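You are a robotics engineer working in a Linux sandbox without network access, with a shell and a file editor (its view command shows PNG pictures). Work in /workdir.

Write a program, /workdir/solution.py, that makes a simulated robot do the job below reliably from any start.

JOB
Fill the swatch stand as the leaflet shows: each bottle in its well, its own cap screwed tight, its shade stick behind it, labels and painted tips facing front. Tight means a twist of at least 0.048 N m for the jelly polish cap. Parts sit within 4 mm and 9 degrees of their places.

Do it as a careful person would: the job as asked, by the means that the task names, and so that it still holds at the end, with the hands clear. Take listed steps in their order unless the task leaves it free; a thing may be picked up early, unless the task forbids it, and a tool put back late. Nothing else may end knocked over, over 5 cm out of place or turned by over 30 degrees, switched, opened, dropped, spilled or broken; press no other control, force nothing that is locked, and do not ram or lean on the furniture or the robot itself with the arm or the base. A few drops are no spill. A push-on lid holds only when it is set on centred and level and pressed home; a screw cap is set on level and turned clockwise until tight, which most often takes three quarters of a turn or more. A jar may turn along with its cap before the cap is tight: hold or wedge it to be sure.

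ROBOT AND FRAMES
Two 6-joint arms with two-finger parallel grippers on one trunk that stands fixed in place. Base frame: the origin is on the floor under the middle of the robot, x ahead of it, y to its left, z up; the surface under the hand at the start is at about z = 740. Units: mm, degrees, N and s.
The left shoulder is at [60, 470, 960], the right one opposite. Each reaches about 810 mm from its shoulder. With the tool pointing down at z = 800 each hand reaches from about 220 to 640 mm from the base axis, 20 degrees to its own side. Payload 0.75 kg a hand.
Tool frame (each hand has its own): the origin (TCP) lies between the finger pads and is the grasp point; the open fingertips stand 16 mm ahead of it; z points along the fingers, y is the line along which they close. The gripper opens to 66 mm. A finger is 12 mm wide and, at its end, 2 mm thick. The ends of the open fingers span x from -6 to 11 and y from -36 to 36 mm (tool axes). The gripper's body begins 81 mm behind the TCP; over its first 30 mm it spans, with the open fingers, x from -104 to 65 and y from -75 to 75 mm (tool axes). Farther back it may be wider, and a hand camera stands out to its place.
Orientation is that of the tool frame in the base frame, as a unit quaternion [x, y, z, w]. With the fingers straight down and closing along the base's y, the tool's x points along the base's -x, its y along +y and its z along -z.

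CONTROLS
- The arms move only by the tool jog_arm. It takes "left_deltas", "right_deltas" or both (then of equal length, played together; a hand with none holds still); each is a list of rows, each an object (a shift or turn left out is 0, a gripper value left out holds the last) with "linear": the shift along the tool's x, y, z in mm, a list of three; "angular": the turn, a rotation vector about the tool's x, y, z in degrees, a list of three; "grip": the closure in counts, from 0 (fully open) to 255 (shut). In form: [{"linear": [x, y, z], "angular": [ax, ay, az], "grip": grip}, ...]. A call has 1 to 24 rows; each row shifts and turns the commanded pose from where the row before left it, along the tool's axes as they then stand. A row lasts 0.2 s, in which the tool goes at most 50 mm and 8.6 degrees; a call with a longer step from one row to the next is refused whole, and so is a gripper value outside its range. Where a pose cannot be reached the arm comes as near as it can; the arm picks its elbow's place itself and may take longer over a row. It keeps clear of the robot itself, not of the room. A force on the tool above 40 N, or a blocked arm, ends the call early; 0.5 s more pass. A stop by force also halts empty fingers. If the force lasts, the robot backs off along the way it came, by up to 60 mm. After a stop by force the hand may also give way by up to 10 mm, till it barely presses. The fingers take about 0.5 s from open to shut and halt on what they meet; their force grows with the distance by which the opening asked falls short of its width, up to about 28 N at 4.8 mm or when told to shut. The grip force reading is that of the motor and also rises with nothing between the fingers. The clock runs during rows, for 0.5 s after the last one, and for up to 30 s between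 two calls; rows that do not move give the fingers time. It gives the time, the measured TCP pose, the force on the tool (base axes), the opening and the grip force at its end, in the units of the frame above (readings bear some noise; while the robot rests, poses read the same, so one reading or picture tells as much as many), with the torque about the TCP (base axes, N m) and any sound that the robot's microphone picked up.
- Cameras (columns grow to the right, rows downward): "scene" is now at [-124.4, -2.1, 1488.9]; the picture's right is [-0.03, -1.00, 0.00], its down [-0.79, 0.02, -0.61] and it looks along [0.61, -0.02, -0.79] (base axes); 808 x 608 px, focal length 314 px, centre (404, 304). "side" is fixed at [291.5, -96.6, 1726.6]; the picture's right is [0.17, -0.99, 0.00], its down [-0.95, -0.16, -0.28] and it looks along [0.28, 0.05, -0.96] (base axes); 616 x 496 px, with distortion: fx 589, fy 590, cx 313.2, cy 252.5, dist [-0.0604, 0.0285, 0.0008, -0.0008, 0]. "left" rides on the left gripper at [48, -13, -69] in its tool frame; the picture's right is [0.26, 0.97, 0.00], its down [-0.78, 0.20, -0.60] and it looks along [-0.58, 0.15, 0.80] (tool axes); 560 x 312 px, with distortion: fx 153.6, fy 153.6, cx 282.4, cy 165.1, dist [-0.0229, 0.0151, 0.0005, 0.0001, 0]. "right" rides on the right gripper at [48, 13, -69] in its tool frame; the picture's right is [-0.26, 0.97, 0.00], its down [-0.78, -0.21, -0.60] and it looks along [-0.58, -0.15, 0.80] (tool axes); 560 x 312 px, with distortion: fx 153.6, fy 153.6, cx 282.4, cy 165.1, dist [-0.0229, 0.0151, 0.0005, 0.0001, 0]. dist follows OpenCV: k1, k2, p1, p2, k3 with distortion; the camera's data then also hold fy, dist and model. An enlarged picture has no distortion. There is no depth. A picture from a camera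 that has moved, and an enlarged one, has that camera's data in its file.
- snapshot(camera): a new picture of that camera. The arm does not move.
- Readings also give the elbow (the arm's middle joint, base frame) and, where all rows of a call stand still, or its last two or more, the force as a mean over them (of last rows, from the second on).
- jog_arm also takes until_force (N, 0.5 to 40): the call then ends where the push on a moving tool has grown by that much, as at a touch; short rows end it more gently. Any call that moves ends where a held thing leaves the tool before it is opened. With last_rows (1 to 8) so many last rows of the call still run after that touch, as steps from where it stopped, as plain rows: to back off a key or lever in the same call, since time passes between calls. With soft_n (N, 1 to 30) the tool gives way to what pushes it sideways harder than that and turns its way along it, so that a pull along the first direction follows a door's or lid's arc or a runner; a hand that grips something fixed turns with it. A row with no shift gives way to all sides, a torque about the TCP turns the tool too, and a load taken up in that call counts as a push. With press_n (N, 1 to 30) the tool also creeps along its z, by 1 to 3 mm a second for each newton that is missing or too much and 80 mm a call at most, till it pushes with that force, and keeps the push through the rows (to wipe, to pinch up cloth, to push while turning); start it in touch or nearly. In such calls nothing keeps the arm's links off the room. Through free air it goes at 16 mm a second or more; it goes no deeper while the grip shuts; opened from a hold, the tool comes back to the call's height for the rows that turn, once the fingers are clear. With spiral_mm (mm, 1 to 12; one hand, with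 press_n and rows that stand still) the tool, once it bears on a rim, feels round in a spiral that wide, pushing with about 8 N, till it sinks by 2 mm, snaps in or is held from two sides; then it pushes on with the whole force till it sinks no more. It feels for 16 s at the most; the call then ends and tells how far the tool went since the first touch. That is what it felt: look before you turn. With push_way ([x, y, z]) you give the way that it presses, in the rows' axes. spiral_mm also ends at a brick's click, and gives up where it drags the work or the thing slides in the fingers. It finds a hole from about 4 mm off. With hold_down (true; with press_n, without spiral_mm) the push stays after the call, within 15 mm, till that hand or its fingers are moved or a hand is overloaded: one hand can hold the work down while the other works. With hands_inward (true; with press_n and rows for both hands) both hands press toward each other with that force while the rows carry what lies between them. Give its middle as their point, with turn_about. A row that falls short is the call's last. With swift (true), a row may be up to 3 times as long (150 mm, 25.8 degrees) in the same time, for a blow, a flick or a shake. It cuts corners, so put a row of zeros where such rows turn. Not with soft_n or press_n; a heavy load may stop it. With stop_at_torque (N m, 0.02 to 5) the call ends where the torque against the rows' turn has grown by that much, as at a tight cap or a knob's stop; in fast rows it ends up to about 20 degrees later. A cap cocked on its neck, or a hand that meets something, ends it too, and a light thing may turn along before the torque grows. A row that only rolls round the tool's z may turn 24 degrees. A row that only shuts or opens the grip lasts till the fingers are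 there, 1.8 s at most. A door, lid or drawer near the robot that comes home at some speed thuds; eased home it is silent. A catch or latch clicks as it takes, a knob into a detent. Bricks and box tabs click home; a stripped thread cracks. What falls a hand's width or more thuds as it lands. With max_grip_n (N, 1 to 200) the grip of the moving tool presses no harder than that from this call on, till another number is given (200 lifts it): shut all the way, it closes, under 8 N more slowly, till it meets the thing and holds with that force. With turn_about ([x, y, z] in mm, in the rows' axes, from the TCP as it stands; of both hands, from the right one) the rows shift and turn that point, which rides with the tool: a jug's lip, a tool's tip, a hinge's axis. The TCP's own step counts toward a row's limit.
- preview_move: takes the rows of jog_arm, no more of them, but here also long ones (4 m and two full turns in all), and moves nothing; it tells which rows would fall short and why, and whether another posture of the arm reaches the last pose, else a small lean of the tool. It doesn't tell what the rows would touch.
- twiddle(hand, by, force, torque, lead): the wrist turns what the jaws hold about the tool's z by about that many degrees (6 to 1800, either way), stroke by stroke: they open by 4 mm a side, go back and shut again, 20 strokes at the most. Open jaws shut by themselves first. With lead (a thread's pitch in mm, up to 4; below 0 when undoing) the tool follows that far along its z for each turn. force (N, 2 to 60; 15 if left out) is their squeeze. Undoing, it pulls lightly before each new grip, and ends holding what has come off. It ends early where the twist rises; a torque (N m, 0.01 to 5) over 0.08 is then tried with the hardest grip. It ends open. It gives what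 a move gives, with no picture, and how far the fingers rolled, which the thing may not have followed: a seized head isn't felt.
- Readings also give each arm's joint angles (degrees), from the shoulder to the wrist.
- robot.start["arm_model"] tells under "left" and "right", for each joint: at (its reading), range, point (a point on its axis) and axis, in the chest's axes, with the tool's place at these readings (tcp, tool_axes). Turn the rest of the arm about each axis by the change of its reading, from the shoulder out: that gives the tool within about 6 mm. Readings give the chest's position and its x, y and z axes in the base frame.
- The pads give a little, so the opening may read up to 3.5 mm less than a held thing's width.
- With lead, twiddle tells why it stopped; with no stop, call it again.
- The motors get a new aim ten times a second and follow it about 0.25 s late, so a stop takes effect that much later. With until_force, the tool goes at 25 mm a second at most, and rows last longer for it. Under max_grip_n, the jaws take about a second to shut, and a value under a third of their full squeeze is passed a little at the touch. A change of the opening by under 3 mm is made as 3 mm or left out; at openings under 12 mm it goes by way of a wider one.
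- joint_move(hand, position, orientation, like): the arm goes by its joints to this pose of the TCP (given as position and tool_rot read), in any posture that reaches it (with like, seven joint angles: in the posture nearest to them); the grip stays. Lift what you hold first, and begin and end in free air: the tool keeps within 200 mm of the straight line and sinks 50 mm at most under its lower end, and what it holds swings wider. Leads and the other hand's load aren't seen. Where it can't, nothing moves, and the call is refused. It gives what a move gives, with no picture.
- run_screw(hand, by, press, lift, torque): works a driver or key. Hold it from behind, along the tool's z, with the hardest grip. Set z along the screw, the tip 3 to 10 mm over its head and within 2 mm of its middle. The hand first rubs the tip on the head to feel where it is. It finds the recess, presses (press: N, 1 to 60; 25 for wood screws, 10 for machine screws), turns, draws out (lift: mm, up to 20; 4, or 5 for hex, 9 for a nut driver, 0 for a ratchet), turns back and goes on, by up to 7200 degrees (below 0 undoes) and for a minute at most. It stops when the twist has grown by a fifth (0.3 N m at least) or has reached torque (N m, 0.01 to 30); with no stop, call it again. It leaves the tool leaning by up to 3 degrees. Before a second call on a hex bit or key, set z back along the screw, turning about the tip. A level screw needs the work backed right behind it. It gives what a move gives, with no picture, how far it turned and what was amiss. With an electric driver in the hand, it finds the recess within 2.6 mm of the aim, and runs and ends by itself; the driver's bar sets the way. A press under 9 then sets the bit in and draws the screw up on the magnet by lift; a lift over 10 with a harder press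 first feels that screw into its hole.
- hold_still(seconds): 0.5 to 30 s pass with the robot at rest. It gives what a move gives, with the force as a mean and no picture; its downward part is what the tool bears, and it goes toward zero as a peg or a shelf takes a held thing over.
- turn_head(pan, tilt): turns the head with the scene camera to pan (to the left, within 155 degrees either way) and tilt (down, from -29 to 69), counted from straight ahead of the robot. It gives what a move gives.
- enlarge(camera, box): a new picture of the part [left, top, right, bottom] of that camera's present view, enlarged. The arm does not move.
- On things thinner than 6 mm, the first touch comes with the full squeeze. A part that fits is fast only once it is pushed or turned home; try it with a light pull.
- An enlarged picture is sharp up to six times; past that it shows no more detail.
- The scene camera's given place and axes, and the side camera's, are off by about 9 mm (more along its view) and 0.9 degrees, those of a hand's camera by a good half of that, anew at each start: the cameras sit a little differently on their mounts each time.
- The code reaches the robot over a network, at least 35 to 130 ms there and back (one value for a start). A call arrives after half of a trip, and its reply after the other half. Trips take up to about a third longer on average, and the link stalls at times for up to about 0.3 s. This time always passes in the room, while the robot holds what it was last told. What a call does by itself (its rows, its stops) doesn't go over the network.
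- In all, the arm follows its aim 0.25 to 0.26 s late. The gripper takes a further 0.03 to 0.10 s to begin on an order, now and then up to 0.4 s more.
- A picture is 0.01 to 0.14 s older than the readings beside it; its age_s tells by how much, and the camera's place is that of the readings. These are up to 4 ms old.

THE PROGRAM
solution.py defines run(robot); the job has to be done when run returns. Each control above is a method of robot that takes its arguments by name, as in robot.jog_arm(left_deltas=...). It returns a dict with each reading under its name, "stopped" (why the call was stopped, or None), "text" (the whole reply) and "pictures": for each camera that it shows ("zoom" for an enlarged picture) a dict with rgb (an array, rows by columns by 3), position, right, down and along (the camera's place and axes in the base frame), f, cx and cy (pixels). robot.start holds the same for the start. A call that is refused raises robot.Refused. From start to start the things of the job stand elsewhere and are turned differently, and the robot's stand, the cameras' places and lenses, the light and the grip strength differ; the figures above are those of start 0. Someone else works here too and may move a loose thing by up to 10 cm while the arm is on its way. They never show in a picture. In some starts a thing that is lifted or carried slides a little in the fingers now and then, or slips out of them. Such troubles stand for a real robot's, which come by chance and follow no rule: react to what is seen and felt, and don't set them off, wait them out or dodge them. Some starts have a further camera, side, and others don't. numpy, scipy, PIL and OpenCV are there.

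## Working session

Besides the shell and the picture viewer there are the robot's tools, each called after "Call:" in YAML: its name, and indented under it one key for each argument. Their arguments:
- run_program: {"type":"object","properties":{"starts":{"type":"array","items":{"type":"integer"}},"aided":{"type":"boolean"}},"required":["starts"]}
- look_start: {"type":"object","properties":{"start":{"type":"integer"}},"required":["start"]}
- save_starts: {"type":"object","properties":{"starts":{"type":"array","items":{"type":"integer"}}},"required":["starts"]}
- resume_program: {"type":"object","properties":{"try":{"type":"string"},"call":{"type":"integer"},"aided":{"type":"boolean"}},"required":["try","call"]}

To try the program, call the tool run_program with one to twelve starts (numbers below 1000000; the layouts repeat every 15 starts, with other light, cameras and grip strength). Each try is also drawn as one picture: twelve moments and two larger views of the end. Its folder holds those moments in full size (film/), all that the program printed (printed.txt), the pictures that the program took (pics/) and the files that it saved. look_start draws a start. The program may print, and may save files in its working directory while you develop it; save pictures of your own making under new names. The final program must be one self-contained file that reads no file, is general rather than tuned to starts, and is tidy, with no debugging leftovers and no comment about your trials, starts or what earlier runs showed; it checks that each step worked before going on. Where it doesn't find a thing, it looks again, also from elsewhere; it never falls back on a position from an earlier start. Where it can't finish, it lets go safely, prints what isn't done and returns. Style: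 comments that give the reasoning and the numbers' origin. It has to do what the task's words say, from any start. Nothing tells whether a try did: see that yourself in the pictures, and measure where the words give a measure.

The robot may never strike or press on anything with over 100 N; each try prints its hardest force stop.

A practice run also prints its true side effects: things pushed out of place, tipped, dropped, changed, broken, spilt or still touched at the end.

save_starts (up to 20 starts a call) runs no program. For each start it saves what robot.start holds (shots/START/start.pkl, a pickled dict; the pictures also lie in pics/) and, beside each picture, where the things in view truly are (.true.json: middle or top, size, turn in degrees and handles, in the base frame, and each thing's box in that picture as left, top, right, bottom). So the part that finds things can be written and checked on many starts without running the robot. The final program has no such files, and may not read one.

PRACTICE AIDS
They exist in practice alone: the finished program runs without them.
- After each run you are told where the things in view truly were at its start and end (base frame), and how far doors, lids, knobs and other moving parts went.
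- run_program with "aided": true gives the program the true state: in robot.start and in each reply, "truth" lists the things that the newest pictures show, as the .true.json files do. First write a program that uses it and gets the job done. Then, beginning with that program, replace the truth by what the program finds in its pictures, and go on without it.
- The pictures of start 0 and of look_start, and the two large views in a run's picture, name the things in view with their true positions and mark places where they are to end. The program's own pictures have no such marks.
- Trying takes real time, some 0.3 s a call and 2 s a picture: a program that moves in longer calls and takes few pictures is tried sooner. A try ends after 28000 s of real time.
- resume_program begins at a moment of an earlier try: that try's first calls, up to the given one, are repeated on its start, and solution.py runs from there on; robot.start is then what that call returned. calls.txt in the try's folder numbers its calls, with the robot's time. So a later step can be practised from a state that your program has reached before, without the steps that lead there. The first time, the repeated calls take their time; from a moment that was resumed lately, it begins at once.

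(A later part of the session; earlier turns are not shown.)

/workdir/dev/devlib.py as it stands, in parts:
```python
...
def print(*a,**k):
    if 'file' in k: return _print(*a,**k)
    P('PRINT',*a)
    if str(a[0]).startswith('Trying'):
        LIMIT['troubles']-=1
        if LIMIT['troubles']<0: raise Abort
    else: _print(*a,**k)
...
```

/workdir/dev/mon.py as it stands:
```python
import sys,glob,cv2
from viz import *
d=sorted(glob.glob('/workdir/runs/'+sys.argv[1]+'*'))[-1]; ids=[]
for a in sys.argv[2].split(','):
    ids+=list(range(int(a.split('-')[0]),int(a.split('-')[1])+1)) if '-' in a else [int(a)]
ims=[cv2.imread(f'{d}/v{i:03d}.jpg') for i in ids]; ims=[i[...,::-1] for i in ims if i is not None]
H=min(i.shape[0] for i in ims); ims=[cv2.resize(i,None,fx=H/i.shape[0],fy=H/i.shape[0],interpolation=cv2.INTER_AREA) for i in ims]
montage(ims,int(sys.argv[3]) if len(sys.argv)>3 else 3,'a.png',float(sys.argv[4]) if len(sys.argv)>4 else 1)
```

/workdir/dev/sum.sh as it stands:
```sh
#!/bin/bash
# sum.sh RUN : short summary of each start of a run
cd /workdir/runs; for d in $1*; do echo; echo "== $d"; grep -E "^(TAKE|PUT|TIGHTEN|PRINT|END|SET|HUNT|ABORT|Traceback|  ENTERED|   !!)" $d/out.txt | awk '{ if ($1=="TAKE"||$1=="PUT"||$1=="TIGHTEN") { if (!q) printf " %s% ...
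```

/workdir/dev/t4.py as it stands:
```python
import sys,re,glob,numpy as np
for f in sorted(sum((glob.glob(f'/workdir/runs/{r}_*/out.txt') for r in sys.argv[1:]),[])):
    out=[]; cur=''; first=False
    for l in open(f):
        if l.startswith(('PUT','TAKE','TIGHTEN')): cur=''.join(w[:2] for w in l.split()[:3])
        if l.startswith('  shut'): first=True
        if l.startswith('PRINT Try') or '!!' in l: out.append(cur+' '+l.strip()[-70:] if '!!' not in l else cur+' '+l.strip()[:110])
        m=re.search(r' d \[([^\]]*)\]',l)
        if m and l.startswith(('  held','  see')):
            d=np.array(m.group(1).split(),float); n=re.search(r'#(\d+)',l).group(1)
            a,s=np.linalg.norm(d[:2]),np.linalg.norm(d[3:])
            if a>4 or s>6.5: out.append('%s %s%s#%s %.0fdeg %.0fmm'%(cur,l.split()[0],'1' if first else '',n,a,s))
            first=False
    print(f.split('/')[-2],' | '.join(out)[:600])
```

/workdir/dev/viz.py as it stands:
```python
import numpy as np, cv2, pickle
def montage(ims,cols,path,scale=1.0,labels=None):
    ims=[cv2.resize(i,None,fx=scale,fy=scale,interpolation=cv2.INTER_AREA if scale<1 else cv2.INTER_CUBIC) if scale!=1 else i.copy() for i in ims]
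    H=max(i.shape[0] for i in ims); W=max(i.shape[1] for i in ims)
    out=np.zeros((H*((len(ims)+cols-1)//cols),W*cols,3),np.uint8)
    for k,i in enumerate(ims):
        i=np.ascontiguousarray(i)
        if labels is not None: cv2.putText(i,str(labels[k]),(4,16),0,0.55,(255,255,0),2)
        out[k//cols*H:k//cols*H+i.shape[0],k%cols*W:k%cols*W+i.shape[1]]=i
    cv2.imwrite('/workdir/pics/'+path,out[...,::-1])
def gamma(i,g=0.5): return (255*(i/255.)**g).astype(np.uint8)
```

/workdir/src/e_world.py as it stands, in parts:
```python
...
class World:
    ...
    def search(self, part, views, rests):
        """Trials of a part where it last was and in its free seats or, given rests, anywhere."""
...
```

Call:
run_program:
  starts: [300000,300001,300002,300004,300005,300006,300007,300008,300009,300010,300011,300013]

```text
start 300000: the program ran to its end; ended at 2556 s after 1314 calls; force stops 0; side effects: none; picture: runs/041_start300000/film.png
truly, at the start (base frame, mm): jelly polish bottle middle [523.0, 187.0, 768.0], turned -90.0 degrees; shade stick middle [616.0, -243.0, 800.0], turned -90.0 degrees; jelly polish bottle middle [473.0, 142.0, 768.0], turned -90.0 degrees; shade stick middle [616.0, 190.0, 800.0], turned -90.0 degrees; jelly polish bottle middle [523.0, 232.0, 768.0], turned -90.0 degrees; shade stick middle [616.0, -329.0, 800.0], turned -90.0 degrees; jelly polish bottle middle [487.0, 225.0, 768.0], turned -157.0 degrees; shade stick middle [616.0, 233.0, 800.0], turned -90.0 degrees; jelly polish bottle middle [523.0, 142.0, 768.0], turned -90.0 degrees; shade stick middle [616.0, 147.0, 800.0], turned -90.0 degrees; jelly polish bottle middle [473.0, 187.0, 768.0], turned -90.0 degrees; shade stick middle [616.0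, -286.0, 800.0], turned -90.0 degrees; jelly polish cap middle [473.0, -328.0, 782.0], turned -90.0 degrees; jelly polish cap middle [523.0, -283.0, 782.0], turned -90.0 degrees; jelly polish cap middle [473.0, -238.0, 782.0], turned -90.0 degrees; jelly polish cap middle [523.0, -328.0, 782.0], turned -90.0 degrees
truly, at the end (base frame, mm): jelly polish bottle middle [534.0, 67.0, 779.0], turned -90.0 degrees; shade stick middle [578.0, 66.0, 804.0], turned -93.0 degrees; jelly polish bottle middle [533.0, 21.0, 779.0], turned -91.0 degrees; shade stick middle [579.0, 20.0, 804.0], turned -91.0 degrees; jelly polish bottle middle [532.0, -25.0, 779.0], turned -91.0 degrees; shade stick middle [577.0, -25.0, 804.0], turned -91.0 degrees; jelly polish bottle middle [533.0, -72.0, 779.0], turned -91.0 degrees; shade stick middle [578.0, -71.0, 804.0], turned -91.0 degrees; jelly polish bottle middle [532.0, -117.0, 779.0], turned -91.0 degrees; shade stick middle [575.0, -117.0, 804.0], turned -91.0 degrees; jelly polish bottle middle [531.0, -163.0, 779.0], turned -91.0 degrees; shade stick middle [577.0, -163.0, 804.0], turned -91.0 degrees; jelly polish cap middle [534.0, 67.0, 794.0], turned 168.0 degrees; jelly polish cap middle [533.0, 21.0, 794.0], turned 43.0 degrees; jelly polish cap middle [532.0, -25.0, 794.0], turned 43.0 degrees; jelly polish cap middle [533.0, -72.0, 794.0], turned 73.0 degrees
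The stand is filled and the caps are tight.

start 300001: the program ran to its end; ended at 2606 s after 1274 calls; force stops 0; side effects: none; picture: runs/041_start300001/film.png
truly, at the start (base frame, mm): jelly polish bottle middle [523.0, 187.0, 768.0], turned -90.0 degrees; shade stick middle [616.0, -243.0, 800.0], turned -90.0 degrees; jelly polish bottle middle [473.0, 142.0, 768.0], turned -90.0 degrees; shade stick middle [616.0, 190.0, 800.0], turned -90.0 degrees; jelly polish bottle middle [543.0, 229.0, 768.0], turned -20.0 degrees; shade stick middle [616.0, -329.0, 800.0], turned -90.0 degrees; jelly polish bottle middle [473.0, 232.0, 768.0], turned -90.0 degrees; shade stick middle [616.0, 233.0, 800.0], turned -90.0 degrees; jelly polish bottle middle [523.0, 142.0, 768.0], turned -90.0 degrees; shade stick middle [616.0, 147.0, 800.0], turned -90.0 degrees; jelly polish bottle middle [473.0, 187.0, 768.0], turned -90.0 degrees; shade stick middle [616.0, -286.0, 800.0], turned -90.0 degrees; jelly polish cap middle [473.0, -328.0, 782.0], turned -90.0 degrees; jelly polish cap middle [523.0, -283.0, 782.0], turned -90.0 degrees; jelly polish cap middle [473.0, -238.0, 782.0], turned -90.0 degrees; jelly polish cap middle [523.0, -328.0, 782.0], turned -90.0 degrees
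truly, at the end (base frame, mm): jelly polish bottle middle [536.0, 67.0, 779.0], turned -90.0 degrees; shade stick middle [582.0, 66.0, 804.0], turned -91.0 degrees; jelly polish bottle middle [535.0, 20.0, 779.0], turned -91.0 degrees; shade stick middle [577.0, 20.0, 804.0], turned -91.0 degrees; jelly polish bottle middle [535.0, -25.0, 779.0], turned -91.0 degrees; shade stick middle [576.0, -26.0, 804.0], turned -91.0 degrees; jelly polish bottle middle [535.0, -71.0, 779.0], turned -90.0 degrees; shade stick middle [579.0, -71.0, 804.0], turned -89.0 degrees; jelly polish bottle middle [534.0, -117.0, 779.0], turned -91.0 degrees; shade stick middle [575.0, -117.0, 804.0], turned -91.0 degrees; jelly polish bottle middle [534.0, -163.0, 779.0], turned -91.0 degrees; shade stick middle [579.0, -164.0, 804.0], turned -91.0 degrees; jelly polish cap middle [536.0, 67.0, 794.0], turned 73.0 degrees; jelly polish cap middle [535.0, 20.0, 794.0], turned 45.0 degrees; jelly polish cap middle [535.0, -25.0, 794.0], turned 44.0 degrees; jelly polish cap middle [535.0, -71.0, 794.0], turned 91.0 degrees
The stand is filled and the caps are tight.

start 300002: the program ran to its end; ended at 2393 s after 1193 calls; force stops 0; side effects: none; picture: runs/041_start300002/film.png
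truly, at the start (base frame, mm): jelly polish bottle middle [523.0, 187.0, 768.0], turned -90.0 degrees; shade stick middle [616.0, -243.0, 800.0], turned -90.0 degrees; jelly polish bottle middle [473.0, 142.0, 768.0], turned -90.0 degrees; shade stick middle [616.0, 190.0, 800.0], turned -90.0 degrees; jelly polish bottle middle [523.0, 232.0, 768.0], turned -90.0 degrees; shade stick middle [616.0, -329.0, 800.0], turned -90.0 degrees; jelly polish bottle middle [473.0, 232.0, 768.0], turned -90.0 degrees; shade stick middle [616.0, 233.0, 800.0], turned -90.0 degrees; jelly polish bottle middle [523.0, 142.0, 768.0], turned -90.0 degrees; shade stick middle [616.0, 147.0, 800.0], turned -90.0 degrees; jelly polish bottle middle [473.0, 187.0, 768.0], turned -90.0 degrees; shade stick middle [616.0, -286.0, 800.0], turned -90.0 degrees; jelly polish cap middle [473.0, -328.0, 782.0], turned -90.0 degrees; jelly polish cap middle [523.0, -283.0, 782.0], turned -90.0 degrees; jelly polish cap middle [473.0, -238.0, 782.0], turned -90.0 degrees; jelly polish cap middle [523.0, -328.0, 782.0], turned -90.0 degrees
truly, at the end (base frame, mm): jelly polish bottle middle [534.0, 66.0, 779.0], turned -90.0 degrees; shade stick middle [576.0, 66.0, 804.0], turned -91.0 degrees; jelly polish bottle middle [534.0, 20.0, 779.0], turned -91.0 degrees; shade stick middle [575.0, 20.0, 804.0], turned -91.0 degrees; jelly polish bottle middle [533.0, -26.0, 779.0], turned -91.0 degrees; shade stick middle [579.0, -26.0, 804.0], turned -91.0 degrees; jelly polish bottle middle [533.0, -71.0, 779.0], turned -91.0 degrees; shade stick middle [575.0, -71.0, 804.0], turned -91.0 degrees; jelly polish bottle middle [532.0, -117.0, 779.0], turned -91.0 degrees; shade stick middle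 [576.0, -117.0, 804.0], turned -90.0 degrees; jelly polish bottle middle [532.0, -164.0, 779.0], turned -91.0 degrees; shade stick middle [576.0, -164.0, 804.0], turned -90.0 degrees; jelly polish cap middle [534.0, 66.0, 794.0], turned 75.0 degrees; jelly polish cap middle [534.0, 20.0, 794.0], turned 60.0 degrees; jelly polish cap middle [533.0, -26.0, 794.0], turned 31.0 degrees; jelly polish cap middle [533.0, -71.0, 794.0], turned 74.0 degrees
The stand is filled and the caps are tight.

start 300004: the program ran to its end; ended at 2452 s after 1223 calls; force stops 0; side effects: none; picture: runs/041_start300004/film.png
truly, at the start (base frame, mm): jelly polish bottle middle [523.0, 187.0, 768.0], turned -90.0 degrees; shade stick middle [616.0, -243.0, 800.0], turned -90.0 degrees; jelly polish bottle middle [473.0, 142.0, 768.0], turned -90.0 degrees; shade stick middle [616.0, 190.0, 800.0], turned -90.0 degrees; jelly polish bottle middle [523.0, 232.0, 768.0], turned -90.0 degrees; shade stick middle [616.0, -329.0, 800.0], turned -90.0 degrees; jelly polish bottle middle [473.0, 232.0, 768.0], turned -90.0 degrees; shade stick middle [616.0, 233.0, 800.0], turned -90.0 degrees; jelly polish bottle middle [526.0, 131.0, 768.0], turned -104.0 degrees; shade stick middle [616.0, 147.0, 800.0], turned -90.0 degrees; jelly polish bottle middle [473.0, 187.0, 768.0], turned -90.0 degrees; shade stick middle [616.0, -286.0, 800.0], turned -90.0 degrees; jelly polish cap middle [473.0, -328.0, 782.0], turned -90.0 degrees; jelly polish cap middle [523.0, -283.0, 782.0], turned -90.0 degrees; jelly polish cap middle [473.0, -238.0, 782.0], turned -90.0 degrees; jelly polish cap middle [523.0, -328.0, 782.0], turned -90.0 degrees
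truly, at the end (base frame, mm): jelly polish bottle middle [534.0, 66.0, 779.0], turned -90.0 degrees; shade stick middle [576.0, 66.0, 804.0], turned -91.0 degrees; jelly polish bottle middle [533.0, 21.0, 779.0], turned -89.0 degrees; shade stick middle [577.0, 21.0, 804.0], turned -91.0 degrees; jelly polish bottle middle [533.0, -26.0, 779.0], turned -91.0 degrees; shade stick middle [575.0, -26.0, 804.0], turned -90.0 degrees; jelly polish bottle middle [533.0, -72.0, 779.0], turned -91.0 degrees; shade stick middle [579.0, -72.0, 804.0], turned -90.0 degrees; jelly polish bottle middle [533.0, -117.0, 779.0], turned -91.0 degrees; shade stick middle [576.0, -117.0, 804.0], turned -90.0 degrees; jelly polish bottle middle [533.0, -163.0, 779.0], turned -91.0 degrees; shade stick middle [578.0, -163.0, 804.0], turned -90.0 degrees; jelly polish cap middle [534.0, 66.0, 794.0], turned 120.0 degrees; jelly polish cap middle [533.0, 21.0, 794.0], turned 46.0 degrees; jelly polish cap middle [533.0, -26.0, 794.0], turned 44.0 degrees; jelly polish cap middle [533.0, -72.0, 794.0], turned 76.0 degrees
The stand is filled and the caps are tight.

start 300005: the program ran to its end; ended at 2388 s after 1171 calls; force stops 0; side effects: none; picture: runs/041_start300005/film.png
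truly, at the start (base frame, mm): jelly polish bottle middle [523.0, 187.0, 768.0], turned -90.0 degrees; shade stick middle [616.0, -243.0, 800.0], turned -90.0 degrees; jelly polish bottle middle [458.0, 136.0, 768.0], turned 175.0 degrees; shade stick middle [616.0, 190.0, 800.0], turned -90.0 degrees; jelly polish bottle middle [523.0, 232.0, 768.0], turned -90.0 degrees; shade stick middle [616.0, -329.0, 800.0], turned -90.0 degrees; jelly polish bottle middle [473.0, 232.0, 768.0], turned -90.0 degrees; shade stick middle [616.0, 233.0, 800.0], turned -90.0 degrees; jelly polish bottle middle [523.0, 142.0, 768.0], turned -90.0 degrees; shade stick middle [616.0, 147.0, 800.0], turned -90.0 degrees; jelly polish bottle middle [473.0, 187.0, 768.0], turned -90.0 degrees; shade stick middle [616.0, -286.0, 800.0], turned -90.0 degrees; jelly polish cap middle [473.0, -328.0, 782.0], turned -90.0 degrees; jelly polish cap middle [523.0, -283.0, 782.0], turned -90.0 degrees; jelly polish cap middle [473.0, -238.0, 782.0], turned -90.0 degrees; jelly polish cap middle [523.0, -328.0, 782.0], turned -90.0 degrees
truly, at the end (base frame, mm): jelly polish bottle middle [536.0, 66.0, 779.0], turned -90.0 degrees; shade stick middle [581.0, 65.0, 804.0], turned -91.0 degrees; jelly polish bottle middle [535.0, 20.0, 779.0], turned -91.0 degrees; shade stick middle [576.0, 20.0, 804.0], turned -91.0 degrees; jelly polish bottle middle [534.0, -25.0, 779.0], turned -91.0 degrees; shade stick middle [576.0, -26.0, 804.0], turned -91.0 degrees; jelly polish bottle middle [534.0, -72.0, 779.0], turned -91.0 degrees; shade stick middle [578.0, -72.0, 804.0], turned -89.0 degrees; jelly polish bottle middle [533.0, -117.0, 779.0], turned -91.0 degrees; shade stick middle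 [577.0, -118.0, 804.0], turned -90.0 degrees; jelly polish bottle middle [533.0, -164.0, 779.0], turned -92.0 degrees; shade stick middle [579.0, -165.0, 804.0], turned -91.0 degrees; jelly polish cap middle [536.0, 66.0, 794.0], turned 74.0 degrees; jelly polish cap middle [535.0, 20.0, 794.0], turned 54.0 degrees; jelly polish cap middle [534.0, -25.0, 794.0], turned 35.0 degrees; jelly polish cap middle [534.0, -72.0, 794.0], turned 77.0 degrees
The stand is filled and the caps are tight.

start 300006: the program ran to its end; ended at 2416 s after 1178 calls; force stops 0; side effects: none; picture: runs/041_start300006/film.png
truly, at the start (base frame, mm): jelly polish bottle middle [523.0, 187.0, 768.0], turned -90.0 degrees; shade stick middle [616.0, -243.0, 800.0], turned -90.0 degrees; jelly polish bottle middle [473.0, 142.0, 768.0], turned -90.0 degrees; shade stick middle [616.0, 190.0, 800.0], turned -90.0 degrees; jelly polish bottle middle [523.0, 232.0, 768.0], turned -90.0 degrees; shade stick middle [616.0, -329.0, 800.0], turned -90.0 degrees; jelly polish bottle middle [473.0, 232.0, 768.0], turned -90.0 degrees; shade stick middle [616.0, 233.0, 800.0], turned -90.0 degrees; jelly polish bottle middle [510.0, 129.0, 768.0], turned -134.0 degrees; shade stick middle [616.0, 147.0, 800.0], turned -90.0 degrees; jelly polish bottle middle [473.0, 187.0, 768.0], turned -90.0 degrees; shade stick middle [616.0, -286.0, 800.0], turned -90.0 degrees; jelly polish cap middle [473.0, -328.0, 782.0], turned -90.0 degrees; jelly polish cap middle [523.0, -283.0, 782.0], turned -90.0 degrees; jelly polish cap middle [473.0, -238.0, 782.0], turned -90.0 degrees; jelly polish cap middle [523.0, -328.0, 782.0], turned -90.0 degrees
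truly, at the end (base frame, mm): jelly polish bottle middle [535.0, 66.0, 779.0], turned -90.0 degrees; shade stick middle [579.0, 66.0, 804.0], turned -91.0 degrees; jelly polish bottle middle [534.0, 20.0, 779.0], turned -91.0 degrees; shade stick middle [578.0, 21.0, 804.0], turned -90.0 degrees; jelly polish bottle middle [534.0, -25.0, 779.0], turned -91.0 degrees; shade stick middle [576.0, -25.0, 804.0], turned -90.0 degrees; jelly polish bottle middle [535.0, -71.0, 779.0], turned -91.0 degrees; shade stick middle [577.0, -71.0, 804.0], turned -90.0 degrees; jelly polish bottle middle [533.0, -117.0, 779.0], turned -91.0 degrees; shade stick middle [579.0, -118.0, 804.0], turned -90.0 degrees; jelly polish bottle middle [533.0, -163.0, 779.0], turned -91.0 degrees; shade stick middle [578.0, -163.0, 804.0], turned -90.0 degrees; jelly polish cap middle [535.0, 66.0, 794.0], turned 75.0 degrees; jelly polish cap middle [534.0, 20.0, 794.0], turned 44.0 degrees; jelly polish cap middle [534.0, -25.0, 794.0], turned 43.0 degrees; jelly polish cap middle [535.0, -71.0, 794.0], turned 76.0 degrees
The stand is filled and the caps are tight.

start 300007: the program ran to its end; ended at 2378 s after 1214 calls; force stops 0; side effects: none; picture: runs/041_start300007/film.png
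truly, at the start (base frame, mm): jelly polish bottle middle [523.0, 187.0, 768.0], turned -90.0 degrees; shade stick middle [616.0, -243.0, 800.0], turned -90.0 degrees; jelly polish bottle middle [489.0, 148.0, 768.0], turned -161.0 degrees; shade stick middle [616.0, 190.0, 800.0], turned -90.0 degrees; jelly polish bottle middle [513.0, 248.0, 768.0], turned -143.0 degrees; shade stick middle [616.0, -329.0, 800.0], turned -90.0 degrees; jelly polish bottle middle [473.0, 232.0, 768.0], turned -90.0 degrees; shade stick middle [616.0, 233.0, 800.0], turned -90.0 degrees; jelly polish bottle middle [523.0, 142.0, 768.0], turned -90.0 degrees; shade stick middle [616.0, 147.0, 800.0], turned -90.0 degrees; jelly polish bottle middle [473.0, 187.0, 768.0], turned -90.0 degrees; shade stick middle [616.0, -286.0, 800.0], turned -90.0 degrees; jelly polish cap middle [473.0, -328.0, 782.0], turned -90.0 degrees; jelly polish cap middle [523.0, -283.0, 782.0], turned -90.0 degrees; jelly polish cap middle [473.0, -238.0, 782.0], turned -90.0 degrees; jelly polish cap middle [523.0, -328.0, 782.0], turned -90.0 degrees
truly, at the end (base frame, mm): jelly polish bottle middle [532.0, 68.0, 779.0], turned -90.0 degrees; shade stick middle [578.0, 68.0, 804.0], turned -89.0 degrees; jelly polish bottle middle [532.0, 22.0, 779.0], turned -90.0 degrees; shade stick middle [574.0, 22.0, 804.0], turned -90.0 degrees; jelly polish bottle middle [532.0, -25.0, 779.0], turned -90.0 degrees; shade stick middle [577.0, -23.0, 804.0], turned -90.0 degrees; jelly polish bottle middle [533.0, -71.0, 779.0], turned -91.0 degrees; shade stick middle [579.0, -69.0, 804.0], turned -89.0 degrees; jelly polish bottle middle [533.0, -117.0, 779.0], turned -90.0 degrees; shade stick middle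 [579.0, -115.0, 804.0], turned -90.0 degrees; jelly polish bottle middle [534.0, -162.0, 779.0], turned -90.0 degrees; shade stick middle [578.0, -162.0, 804.0], turned -90.0 degrees; jelly polish cap middle [532.0, 68.0, 794.0], turned 72.0 degrees; jelly polish cap middle [532.0, 22.0, 794.0], turned 44.0 degrees; jelly polish cap middle [532.0, -25.0, 794.0], turned 60.0 degrees; jelly polish cap middle [533.0, -71.0, 794.0], turned 75.0 degrees
The stand is filled and the caps are tight.

start 300008: the program ran to its end; ended at 2361 s after 1220 calls; force stops 0; side effects: none; picture: runs/041_start300008/film.png
truly, at the start (base frame, mm): jelly polish bottle middle [523.0, 187.0, 768.0], turned -90.0 degrees; shade stick middle [616.0, -243.0, 800.0], turned -90.0 degrees; jelly polish bottle middle [482.0, 126.0, 768.0], turned 61.0 degrees; shade stick middle [616.0, 190.0, 800.0], turned -90.0 degrees; jelly polish bottle middle [523.0, 232.0, 768.0], turned -90.0 degrees; shade stick middle [616.0, -329.0, 800.0], turned -90.0 degrees; jelly polish bottle middle [473.0, 232.0, 768.0], turned -90.0 degrees; shade stick middle [616.0, 233.0, 800.0], turned -90.0 degrees; jelly polish bottle middle [523.0, 142.0, 768.0], turned -90.0 degrees; shade stick middle [616.0, 147.0, 800.0], turned -90.0 degrees; jelly polish bottle middle [473.0, 187.0, 768.0], turned -90.0 degrees; shade stick middle [616.0, -286.0, 800.0], turned -90.0 degrees; jelly polish cap middle [473.0, -328.0, 782.0], turned -90.0 degrees; jelly polish cap middle [523.0, -283.0, 782.0], turned -90.0 degrees; jelly polish cap middle [473.0, -238.0, 782.0], turned -90.0 degrees; jelly polish cap middle [542.0, -387.0, 749.0], turned 90.0 degrees
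truly, at the end (base frame, mm): jelly polish bottle middle [535.0, 68.0, 779.0], turned -90.0 degrees; shade stick middle [580.0, 67.0, 804.0], turned -90.0 degrees; jelly polish bottle middle [534.0, 22.0, 779.0], turned -90.0 degrees; shade stick middle [576.0, 21.0, 804.0], turned -90.0 degrees; jelly polish bottle middle [535.0, -24.0, 779.0], turned -91.0 degrees; shade stick middle [578.0, -25.0, 804.0], turned -90.0 degrees; jelly polish bottle middle [535.0, -70.0, 779.0], turned -90.0 degrees; shade stick middle [578.0, -70.0, 804.0], turned -89.0 degrees; jelly polish bottle middle [535.0, -116.0, 779.0], turned -90.0 degrees; shade stick middle [577.0, -116.0, 804.0], turned -91.0 degrees; jelly polish bottle middle [535.0, -162.0, 779.0], turned -90.0 degrees; shade stick middle [580.0, -162.0, 804.0], turned -91.0 degrees; jelly polish cap middle [535.0, 68.0, 794.0], turned 119.0 degrees; jelly polish cap middle [534.0, 22.0, 794.0], turned 60.0 degrees; jelly polish cap middle [535.0, -24.0, 794.0], turned 46.0 degrees; jelly polish cap middle [535.0, -70.0, 794.0], turned 163.0 degrees
The stand is filled and the caps are tight.

start 300009: the program ran to its end; ended at 2497 s after 1274 calls; force stops 0; side effects: none; picture: runs/041_start300009/film.png
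truly, at the start (base frame, mm): jelly polish bottle middle [523.0, 187.0, 768.0], turned -90.0 degrees; shade stick middle [616.0, -243.0, 800.0], turned -90.0 degrees; jelly polish bottle middle [473.0, 142.0, 768.0], turned -90.0 degrees; shade stick middle [616.0, 190.0, 800.0], turned -90.0 degrees; jelly polish bottle middle [523.0, 232.0, 768.0], turned -90.0 degrees; shade stick middle [616.0, -329.0, 800.0], turned -90.0 degrees; jelly polish bottle middle [484.0, 229.0, 768.0], turned -159.0 degrees; shade stick middle [616.0, 233.0, 800.0], turned -90.0 degrees; jelly polish bottle middle [523.0, 142.0, 768.0], turned -90.0 degrees; shade stick middle [616.0, 147.0, 800.0], turned -90.0 degrees; jelly polish bottle middle [473.0, 187.0, 768.0], turned -90.0 degrees; shade stick middle [616.0, -286.0, 800.0], turned -90.0 degrees; jelly polish cap middle [473.0, -328.0, 782.0], turned -90.0 degrees; jelly polish cap middle [523.0, -283.0, 782.0], turned -90.0 degrees; jelly polish cap middle [473.0, -238.0, 782.0], turned -90.0 degrees; jelly polish cap middle [523.0, -328.0, 782.0], turned -90.0 degrees
truly, at the end (base frame, mm): jelly polish bottle middle [533.0, 67.0, 779.0], turned -90.0 degrees; shade stick middle [574.0, 67.0, 804.0], turned -90.0 degrees; jelly polish bottle middle [532.0, 21.0, 779.0], turned -90.0 degrees; shade stick middle [577.0, 20.0, 804.0], turned -91.0 degrees; jelly polish bottle middle [532.0, -25.0, 779.0], turned -90.0 degrees; shade stick middle [578.0, -25.0, 804.0], turned -90.0 degrees; jelly polish bottle middle [532.0, -70.0, 779.0], turned -91.0 degrees; shade stick middle [576.0, -71.0, 804.0], turned -90.0 degrees; jelly polish bottle middle [532.0, -116.0, 779.0], turned -91.0 degrees; shade stick middle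 [577.0, -117.0, 804.0], turned -90.0 degrees; jelly polish bottle middle [531.0, -162.0, 779.0], turned -90.0 degrees; shade stick middle [578.0, -163.0, 804.0], turned -90.0 degrees; jelly polish cap middle [533.0, 67.0, 794.0], turned 74.0 degrees; jelly polish cap middle [532.0, 21.0, 794.0], turned 59.0 degrees; jelly polish cap middle [532.0, -25.0, 794.0], turned 60.0 degrees; jelly polish cap middle [532.0, -70.0, 794.0], turned 74.0 degrees
The stand is filled and the caps are tight.

start 300010: the program ran to its end; ended at 2280 s after 1166 calls; force stops 0; side effects: none; picture: runs/041_start300010/film.png
truly, at the start (base frame, mm): jelly polish bottle middle [523.0, 187.0, 768.0], turned -90.0 degrees; shade stick middle [616.0, -243.0, 800.0], turned -90.0 degrees; jelly polish bottle middle [486.0, 139.0, 768.0], turned -152.0 degrees; shade stick middle [616.0, 190.0, 800.0], turned -90.0 degrees; jelly polish bottle middle [523.0, 232.0, 768.0], turned -90.0 degrees; shade stick middle [616.0, -329.0, 800.0], turned -90.0 degrees; jelly polish bottle middle [473.0, 232.0, 768.0], turned -90.0 degrees; shade stick middle [616.0, 233.0, 800.0], turned -90.0 degrees; jelly polish bottle middle [528.0, 132.0, 768.0], turned 104.0 degrees; shade stick middle [616.0, 147.0, 800.0], turned -90.0 degrees; jelly polish bottle middle [473.0, 187.0, 768.0], turned -90.0 degrees; shade stick middle [616.0, -286.0, 800.0], turned -90.0 degrees; jelly polish cap middle [473.0, -328.0, 782.0], turned -90.0 degrees; jelly polish cap middle [523.0, -283.0, 782.0], turned -90.0 degrees; jelly polish cap middle [473.0, -238.0, 782.0], turned -90.0 degrees; jelly polish cap middle [523.0, -328.0, 782.0], turned -90.0 degrees
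truly, at the end (base frame, mm): jelly polish bottle middle [532.0, 68.0, 779.0], turned -89.0 degrees; shade stick middle [578.0, 67.0, 804.0], turned -90.0 degrees; jelly polish bottle middle [532.0, 21.0, 779.0], turned -90.0 degrees; shade stick middle [576.0, 21.0, 804.0], turned -91.0 degrees; jelly polish bottle middle [532.0, -25.0, 779.0], turned -90.0 degrees; shade stick middle [575.0, -24.0, 804.0], turned -90.0 degrees; jelly polish bottle middle [533.0, -71.0, 779.0], turned -90.0 degrees; shade stick middle [577.0, -70.0, 804.0], turned -89.0 degrees; jelly polish bottle middle [533.0, -117.0, 779.0], turned -90.0 degrees; shade stick middle [577.0, -117.0, 804.0], turned -89.0 degrees; jelly polish bottle middle [533.0, -163.0, 779.0], turned -90.0 degrees; shade stick middle [578.0, -162.0, 804.0], turned -91.0 degrees; jelly polish cap middle [532.0, 68.0, 794.0], turned 75.0 degrees; jelly polish cap middle [532.0, 21.0, 794.0], turned 43.0 degrees; jelly polish cap middle [532.0, -25.0, 794.0], turned 44.0 degrees; jelly polish cap middle [533.0, -71.0, 794.0], turned 75.0 degrees
The stand is filled and the caps are tight.

start 300011: the program ran to its end; ended at 2383 s after 1179 calls; force stops 0; side effects: none; picture: runs/041_start300011/film.png
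truly, at the start (base frame, mm): jelly polish bottle middle [523.0, 137.0, 768.0], turned -90.0 degrees; shade stick middle [616.0, -293.0, 800.0], turned -90.0 degrees; jelly polish bottle middle [473.0, 92.0, 768.0], turned -90.0 degrees; shade stick middle [616.0, 140.0, 800.0], turned -90.0 degrees; jelly polish bottle middle [541.0, 198.0, 768.0], turned 11.0 degrees; shade stick middle [616.0, -379.0, 800.0], turned -90.0 degrees; jelly polish bottle middle [473.0, 182.0, 768.0], turned -90.0 degrees; shade stick middle [616.0, 183.0, 800.0], turned -90.0 degrees; jelly polish bottle middle [523.0, 92.0, 768.0], turned -90.0 degrees; shade stick middle [616.0, 97.0, 800.0], turned -90.0 degrees; jelly polish bottle middle [473.0, 137.0, 768.0], turned -90.0 degrees; shade stick middle [616.0, -336.0, 800.0], turned -90.0 degrees; jelly polish cap middle [473.0, -378.0, 782.0], turned -90.0 degrees; jelly polish cap middle [523.0, -333.0, 782.0], turned -90.0 degrees; jelly polish cap middle [473.0, -288.0, 782.0], turned -90.0 degrees; jelly polish cap middle [523.0, -378.0, 782.0], turned -90.0 degrees
truly, at the end (base frame, mm): jelly polish bottle middle [534.0, 17.0, 779.0], turned -91.0 degrees; shade stick middle [580.0, 17.0, 804.0], turned -90.0 degrees; jelly polish bottle middle [534.0, -28.0, 779.0], turned -91.0 degrees; shade stick middle [579.0, -30.0, 804.0], turned -93.0 degrees; jelly polish bottle middle [534.0, -75.0, 779.0], turned -91.0 degrees; shade stick middle [576.0, -75.0, 804.0], turned -90.0 degrees; jelly polish bottle middle [534.0, -121.0, 779.0], turned -91.0 degrees; shade stick middle [577.0, -122.0, 804.0], turned -94.0 degrees; jelly polish bottle middle [533.0, -167.0, 779.0], turned -90.0 degrees; shade stick middle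 [575.0, -167.0, 804.0], turned -90.0 degrees; jelly polish bottle middle [532.0, -213.0, 779.0], turned -90.0 degrees; shade stick middle [578.0, -213.0, 804.0], turned -91.0 degrees; jelly polish cap middle [534.0, 17.0, 794.0], turned 63.0 degrees; jelly polish cap middle [534.0, -28.0, 794.0], turned 47.0 degrees; jelly polish cap middle [534.0, -75.0, 794.0], turned 74.0 degrees; jelly polish cap middle [534.0, -121.0, 794.0], turned 72.0 degrees
The stand is filled and the caps are tight.

start 300013: the program ran to its end; ended at 2553 s after 1306 calls; force stops 0; side effects: none; picture: runs/041_start300013/film.png
truly, at the start (base frame, mm): jelly polish bottle middle [573.0, 187.0, 768.0], turned -90.0 degrees; shade stick middle [666.0, -243.0, 800.0], turned -90.0 degrees; jelly polish bottle middle [523.0, 142.0, 768.0], turned -90.0 degrees; shade stick middle [666.0, 190.0, 800.0], turned -90.0 degrees; jelly polish bottle middle [573.0, 232.0, 768.0], turned -90.0 degrees; shade stick middle [666.0, -329.0, 800.0], turned -90.0 degrees; jelly polish bottle middle [523.0, 232.0, 768.0], turned -90.0 degrees; shade stick middle [666.0, 233.0, 800.0], turned -90.0 degrees; jelly polish bottle middle [588.0, 147.0, 768.0], turned 129.0 degrees; shade stick middle [666.0, 147.0, 800.0], turned -90.0 degrees; jelly polish bottle middle [504.0, 192.0, 768.0], turned -15.0 degrees; shade stick middle [666.0, -286.0, 800.0], turned -90.0 degrees; jelly polish cap middle [523.0, -328.0, 782.0], turned -90.0 degrees; jelly polish cap middle [573.0, -283.0, 782.0], turned -90.0 degrees; jelly polish cap middle [523.0, -238.0, 782.0], turned -90.0 degrees; jelly polish cap middle [573.0, -328.0, 782.0], turned -90.0 degrees
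truly, at the end (base frame, mm): jelly polish bottle middle [584.0, 67.0, 779.0], turned -90.0 degrees; shade stick middle [629.0, 67.0, 804.0], turned -91.0 degrees; jelly polish bottle middle [584.0, 21.0, 779.0], turned -90.0 degrees; shade stick middle [627.0, 20.0, 804.0], turned -93.0 degrees; jelly polish bottle middle [584.0, -25.0, 779.0], turned -91.0 degrees; shade stick middle [627.0, -25.0, 804.0], turned -89.0 degrees; jelly polish bottle middle [583.0, -71.0, 779.0], turned -90.0 degrees; shade stick middle [627.0, -72.0, 804.0], turned -89.0 degrees; jelly polish bottle middle [582.0, -117.0, 779.0], turned -91.0 degrees; shade stick middle [629.0, -117.0, 804.0], turned -90.0 degrees; jelly polish bottle middle [583.0, -163.0, 779.0], turned -90.0 degrees; shade stick middle [628.0, -163.0, 804.0], turned -90.0 degrees; jelly polish cap middle [584.0, 67.0, 794.0], turned 62.0 degrees; jelly polish cap middle [584.0, 21.0, 794.0], turned 59.0 degrees; jelly polish cap middle [584.0, -25.0, 794.0], turned 105.0 degrees; jelly polish cap middle [583.0, -71.0, 794.0], turned 80.0 degrees
The stand is filled and the caps are tight.
```

```bash
cd /workdir; python dev/t4.py 041 | cut -c1-420; cat > dev/t5.py <<'E'
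import sys,re,glob,numpy as np
# per cap: last height estimates and last two twists
for f in sorted(sum((glob.glob(f'/workdir/runs/{r}_*/out.txt') for r in sys.argv[1:]),[])):
    out=[]; cur=None
    for l in open(f):
        if l.startswith(('PUT','TAKE','TIGHTEN','LOOK')):
            if cur is not None and cur[0]: out.append('%.1f[%s]'%(np.median(cur[0][-3:]),','.join('%.0f'%(1000*t) for t in cur[1][-2:])+('+%d'%(len(cur[1])-2) if len(cur[1])>2 else '')))
            cur=([],[]) if l.startswith('TIGHTEN') else None
        if cur is None: continue
        if l.startswith('  see'): cur[0].append(float(re.search(r' at \[([^\]]*)\]',l).group(1).split()[2]))
        if l.startswith('  twist'): cur[1].append(float(l.split()[1]))
    print(f.split('/')[-2][-6:],*out)
E
python dev/t5.py 041; dev/sum.sh 041 | grep -o -E "PU[bcs][0-9](\([0-9]+\))*\((1[6-9]|[2-9][0-9])\)" | tr '\n' ' '
```

```text
041_start300000 TAbo05 held1#231 4deg 1mm | PUbo05 held#234 5deg 1mm
041_start300001 PUst04 held#1130 5deg 10mm
041_start300002 TAbo02 held1#83 1deg 7mm | PUbo05 NT Trying again, since bottle 05 Dusk does not show in the right hand.
041_start300004 
041_start300005 
041_start300006 TAbo02 held1#82 10deg 2mm | PUbo02 held#85 9deg 4mm
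041_start300007 
041_start300008 PUbo05 held#286 1deg 11mm | PUbo05 held#295 1deg 10mm
041_start300009 PUbo03 INT Trying again, since bottle 03 Ice does not show in the right hand. | PUbo03 INT Trying again, since bottle 03 Ice does not show in the right hand. | PUbo03 held#166 4deg 29mm | PUbo03 T Trying again, since bottle 03 Ice is not where it was thought to be.
041_start300010 
041_start300011 
041_start300013 PUbo05 see#243 0deg 11mm | TAbo05 see#250 90deg 21mm | TAbo05 see#253 180deg 26mm
300000 18.6[141,165] 18.2[124,226+7] 18.0[156,160] 18.1[147,139] 18.1[94,144+5] 18.4[129,112]
300001 18.5[111,145] 18.8[95,114+7] 18.3[75,91] 18.2[94,102] 18.3[102,125] 18.3[73,78]
300002 18.5[115,92] 18.2[101,104+1] 18.3[106,92] 18.7[137,113] 18.7[145,157] 18.5[116,136]
300004 18.5[148,116] 18.3[81,97+4] 18.4[108,104] 18.3[139,133] 18.5[89,105] 18.8[101,98]
300005 18.6[185,133] 17.9[161,140] 18.4[134,92] 18.3[181,159] 18.4[155,127] 18.4[138,157]
300006 18.5[130,115] 18.2[119,124] 18.1[187,125] 18.2[193,175] 18.3[138,159] 18.4[127,103]
300007 18.6[161,180] 18.3[136,157] 18.3[107,118] 18.4[205,196] 18.4[157,148] 18.5[136,135]
300008 18.6[112,74] 18.4[95,117] 18.2[161,102] 18.3[98,122] 18.4[133,86] 18.7[90,94]
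300009 18.6[156,147] 18.9[110,107+1] 18.2[161,125] 18.2[150,214] 18.3[154,112] 18.4[138,111]
300010 18.8[155,135] 18.5[94,124] 18.4[89,129] 18.6[110,90] 18.5[106,85] 18.8[93,126]
300011 18.6[108,100] 18.7[141,129] 18.4[145,134] 18.7[135,148] 19.0[112,98] 19.1[110,129]
300013 18.4[95,124] 18.2[86,105] 18.7[120,95] 18.5[109,112] 18.2[138,149] 18.2[89,87]
PUs1(20) PUs4(18) PUs5(16) PUs5(16) PUs4(17) PUs1(16) PUs3(17) PUc2(17) 
```

```bash
cd /workdir; f() { awk -v a=$2 -v b=$3 '{ if (match($0,/#[0-9]+/)) n=substr($0,RSTART+1,RLENGTH-1)+0; if (n>=a && n<=b) print }' runs/041_start$1/out.txt | grep -v nudge | sed -e 's/ clock.*//' -e 's/  */ /g' -e 's/\(FIND.\{60\}\).*/\1/' | cut -c1-190; echo; }; f 300013 228 262; f 300009 132 176; f 300002 222 232 | tail -n 6
```

```text
 held 83 #228 99.5. 0.7 0.91 d [ 0.2 -0.7 -0.3 0.3 -0.4 -0.8] at [ 6.8 194.6 6.3 -1.7 -0. -140.2] 
PUT bottle 05 Dusk #228
 plan left tilt 23 res 31 elbow 62 [-130. 49. -32. 0. 0. 90.] cpu 0.1
 held 84 85 #233 .9... 6.1 99... 7.3 0.98/0.69 d [ 0.4 -0.1 -1.1 0.3 4.5 -3.3] at [-128.1 51.4 -14.1 0.1 0.9 88.6] 
 held 86 87 #236 ..... 0.0 98... 0.9 0.93/0.70 d [ 0.1 -0.1 -0.2 0.1 0.4 -0.1] at [-128.9 48.9 -25. -0.2 -0.3 89.8] 
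 held 88 89 #239 ..... 0.0 98... 0.8 0.95/0.83 d [ 0.1 -0.1 -0.1 0.1 0.3 -0.2] at [-130.6 49.3 -27.9 -0. -0.1 89.8] 
 see 90 #243 99... 1.0 0.58/0.63 d [-0. 0.2 8.9 -6. 8.8 0. ] at [-136.6 57.8 -32. 0.2 0. 98.8] 
TAKE bottle 05 Dusk #244
 plan right tilt 36 res 30 elbow 62 [-137. 58. -32. 0. 0. 99.] cpu 0.1
 see 91 #250 98.6. 1.3 0.42/0.56/0.43/0.48/0.30/0.43/0.48/0.30/0.57/0.51/0.36/0.29/0.23/0.39/0.38/0.36 d [88.7 15. 1.3 -5.4 19.1 7.9] at [-142. 76.9 -24.1 18.4 -98.3 0.1 100. ] 
TAKE bottle 05 Dusk #250
 plan right tilt 38 res 30 elbow 65 [-142. 77. -24. 18. -98. 0. 100.] cpu 0.1
 see 92 #253 69... 1.6 0.60/0.63/0.57/0.57/0.57/0.47/0.45/0.38/0.57/0.57/0.57/0.47/0.45/0.38/0.63/0.61/0.71/0.70/0.37/0.24/0.36/0.35/0.28/0.36/0.37/0.35 d [-176.2 -36.5 -0.1 5.6 -25.9 0.1] a
TAKE bottle 05 Dusk #253
 plan left tilt 30 res 16 elbow 82 [-136. 51. -24. -22. 98. 0. -100.] cpu 0.1
 see 93 #260 99... 2.3 0.77/0.77/0.52/0.53/0.57/0.49/0.46/0.49/0.52/0.53/0.57/0.49/0.46/0.49/0.55/0.55/0.77/0.75/0.75/0.56/0.57/0.76/0.34/0.48/0.36/0.46 d [ 0. 0. -1.2 -0.1 -2.1 0. ] at [-13
 see 94 #262 .8... 0.3 0.75/0.72 d [-0. 0. -0.1 -0.1 -0.1 -0. ] at [-136.6 48.9 -24. -19.9 98. 0. -100. ] 
 glance 95 ..... 0.0
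 shut 21.40 23.30

 held 47 #134 98.5. 0.7 0.59/0.65/0.67 d [ 0.8 -0.6 -0.8 -0. 1. 0.4] at [-69.1 111. 4.8 -0.4 -1.1 12.4] 
PUT bottle 03 Ice #134
 plan right tilt 59 res 26 elbow 66 [ -1. 24. -13. 0. 0. 0.] final cpu 0.1
 held 48 49 #137 .7..9 1.1 04..0 14.3 0.00/0.61/0.20/0.39/0.67/0.09 d [-0.1 -0.1 0.2 -1. 0.2 -0.4] at [-2.4 26. 24.6 -0.2 -0.3 0.6] 
PRINT Trying again, since bottle 03 Ice does not show in the right hand.
RECOVER #137
LOOK_ROUND #140
FIND #147 [50, 51, 52] b1:18 b2:20 b4:10[-50 277 -24 0 0 111] b5
PUT bottle 03 Ice #147
 plan right tilt 59 res 27 elbow 67 [ -1. 24. -13. 0. 0. 0.] final cpu 0.1
 held 53 54 #151 .7..8 1.6 04..0 0.7 0.00/0.61/0.20/0.41/0.61/0.09 d [-0.5 0.1 0.1 -1.3 -0.8 -0.9] at [-3.7 23.2 22.2 0.4 0.4 0.4] 
PRINT Trying again, since bottle 03 Ice does not show in the right hand.
RECOVER #151
LOOK_ROUND #154
FIND #161 [55, 56, 57] b1:18 b2:20 b4:10[-50 277 -24 0 0 111] b5
PUT bottle 03 Ice #161
 plan right tilt 59 res 31 elbow 102 [-66. -71. -24. 0. 0. 0.] cpu 0.1
 held 58 59 #166 .77.9 1.4 450.0 2.7 0.08/0.59/0.22/0.35/0.78/0.15 d [ 3.7 -2.3 2. 7.6 0.4 -27.7] at [-59.7 -70. -31.2 -2. -3.8 2.1] 
 held 60 61 #169 .77.7 0.5 450.0 0.6 0.62/0.12/0.67/0.02/0.72/0.02 d [ 0.8 -0.3 0.3 0.4 -0.1 -0.1] at [-66.5 -70.7 -17.2 -0.1 -1.1 0.3] 
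 held 62 63 #172 .76.7 0.1 450.0 0.3 0.62/0.12/0.67/0.04/0.73/0.08 d [-0. -0.1 0. 0.3 0. -0.1] at [-66.2 -72.2 -21.4 -0. 0.1 -0.1] 
 see 64 #176 .88.7 0.5 0.07/0.07 d [0. 0. 0. 0. 0. 0.] at [-66.4 -71.8 -24. -0. 0. -0.3] 
PRINT Trying again, since bottle 03 Ice is not where it was thought to be.
RECOVER #176

 held 81 #224 98.6. 0.7 0.70/0.72/0.74 d [ 0.2 -0.3 0. -0.1 -0.2 0.4] at [-10.2 188.9 5.8 -0.2 -0.5 2.5] 
PUT bottle 05 Dusk #224
 plan left tilt 35 res 31 elbow 62 [-66. 55. -24. 0. 0. 0.] cpu 0.1
 held 82 83 #227 99... 0.7 97.7. 5.4 0.68/0.74/0.69/0.73/0.75/0.73 d [ 0.4 0.2 -0.3 0.5 0.6 -0.4] at [-65.4 54.8 -2.6 0.4 -0.1 -0.5] 
 held 84 85 #230 99... 0.3 97.0. 0.2 0.71/0.79/0.72/0.78/0.78/0.78 d [ 0.2 0.1 -0.1 -0.2 0.3 0.1] at [-68.1 55.6 -17.5 0.2 -0.2 -0.3] 
```

```bash
cd /workdir/dev; python mon.py 041_start300013 88,89,90,91 2 0.9; cp ../pics/a.png ../pics/b.png; python mon.py 041_start300009 48,49,58,59 2 0.9; python -c "
import cv2,numpy as np
a,b=cv2.imread('../pics/a.png'),cv2.imread('../pics/b.png'); cv2.imwrite('../pics/a.png',np.vstack([b,a]))"; sed -n 238,245p ../runs/041_start300013/calls.txt | tr '\n' ';'; grep -B3 "does not show" ../runs/041_start300002/out.txt | cut -c1-170
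```

```text
238 443.0 s enlarge;239 443.1 s enlarge;240 444.9 s jog_arm;241 445.9 s jog_arm;242 447.7 s jog_arm;243 447.8 s enlarge;244 449.7 s jog_arm;245 455.4 s jog_arm;PUT bottle 05 Dusk  #251 clock 476 real 603 cpu 63 stand [-0.5  0.7 -0. ]
 plan right tilt 35 res 22 elbow 81 [ -1. -68. -13.   0.   0.  -0.] final cpu 0.1
  held 93 94 #254 976.4 1.2 947.5 21.4 0.00/0.53/0.34/0.40/0.68/0.16 d [ 0.1 -0.  -0.  -1.   0.6  0.5] at [ -2.8 -66.3  24.    0.2  -0.5  -0. ] 
PRINT Trying again, since bottle 05 Dusk does not show in the right hand.
```

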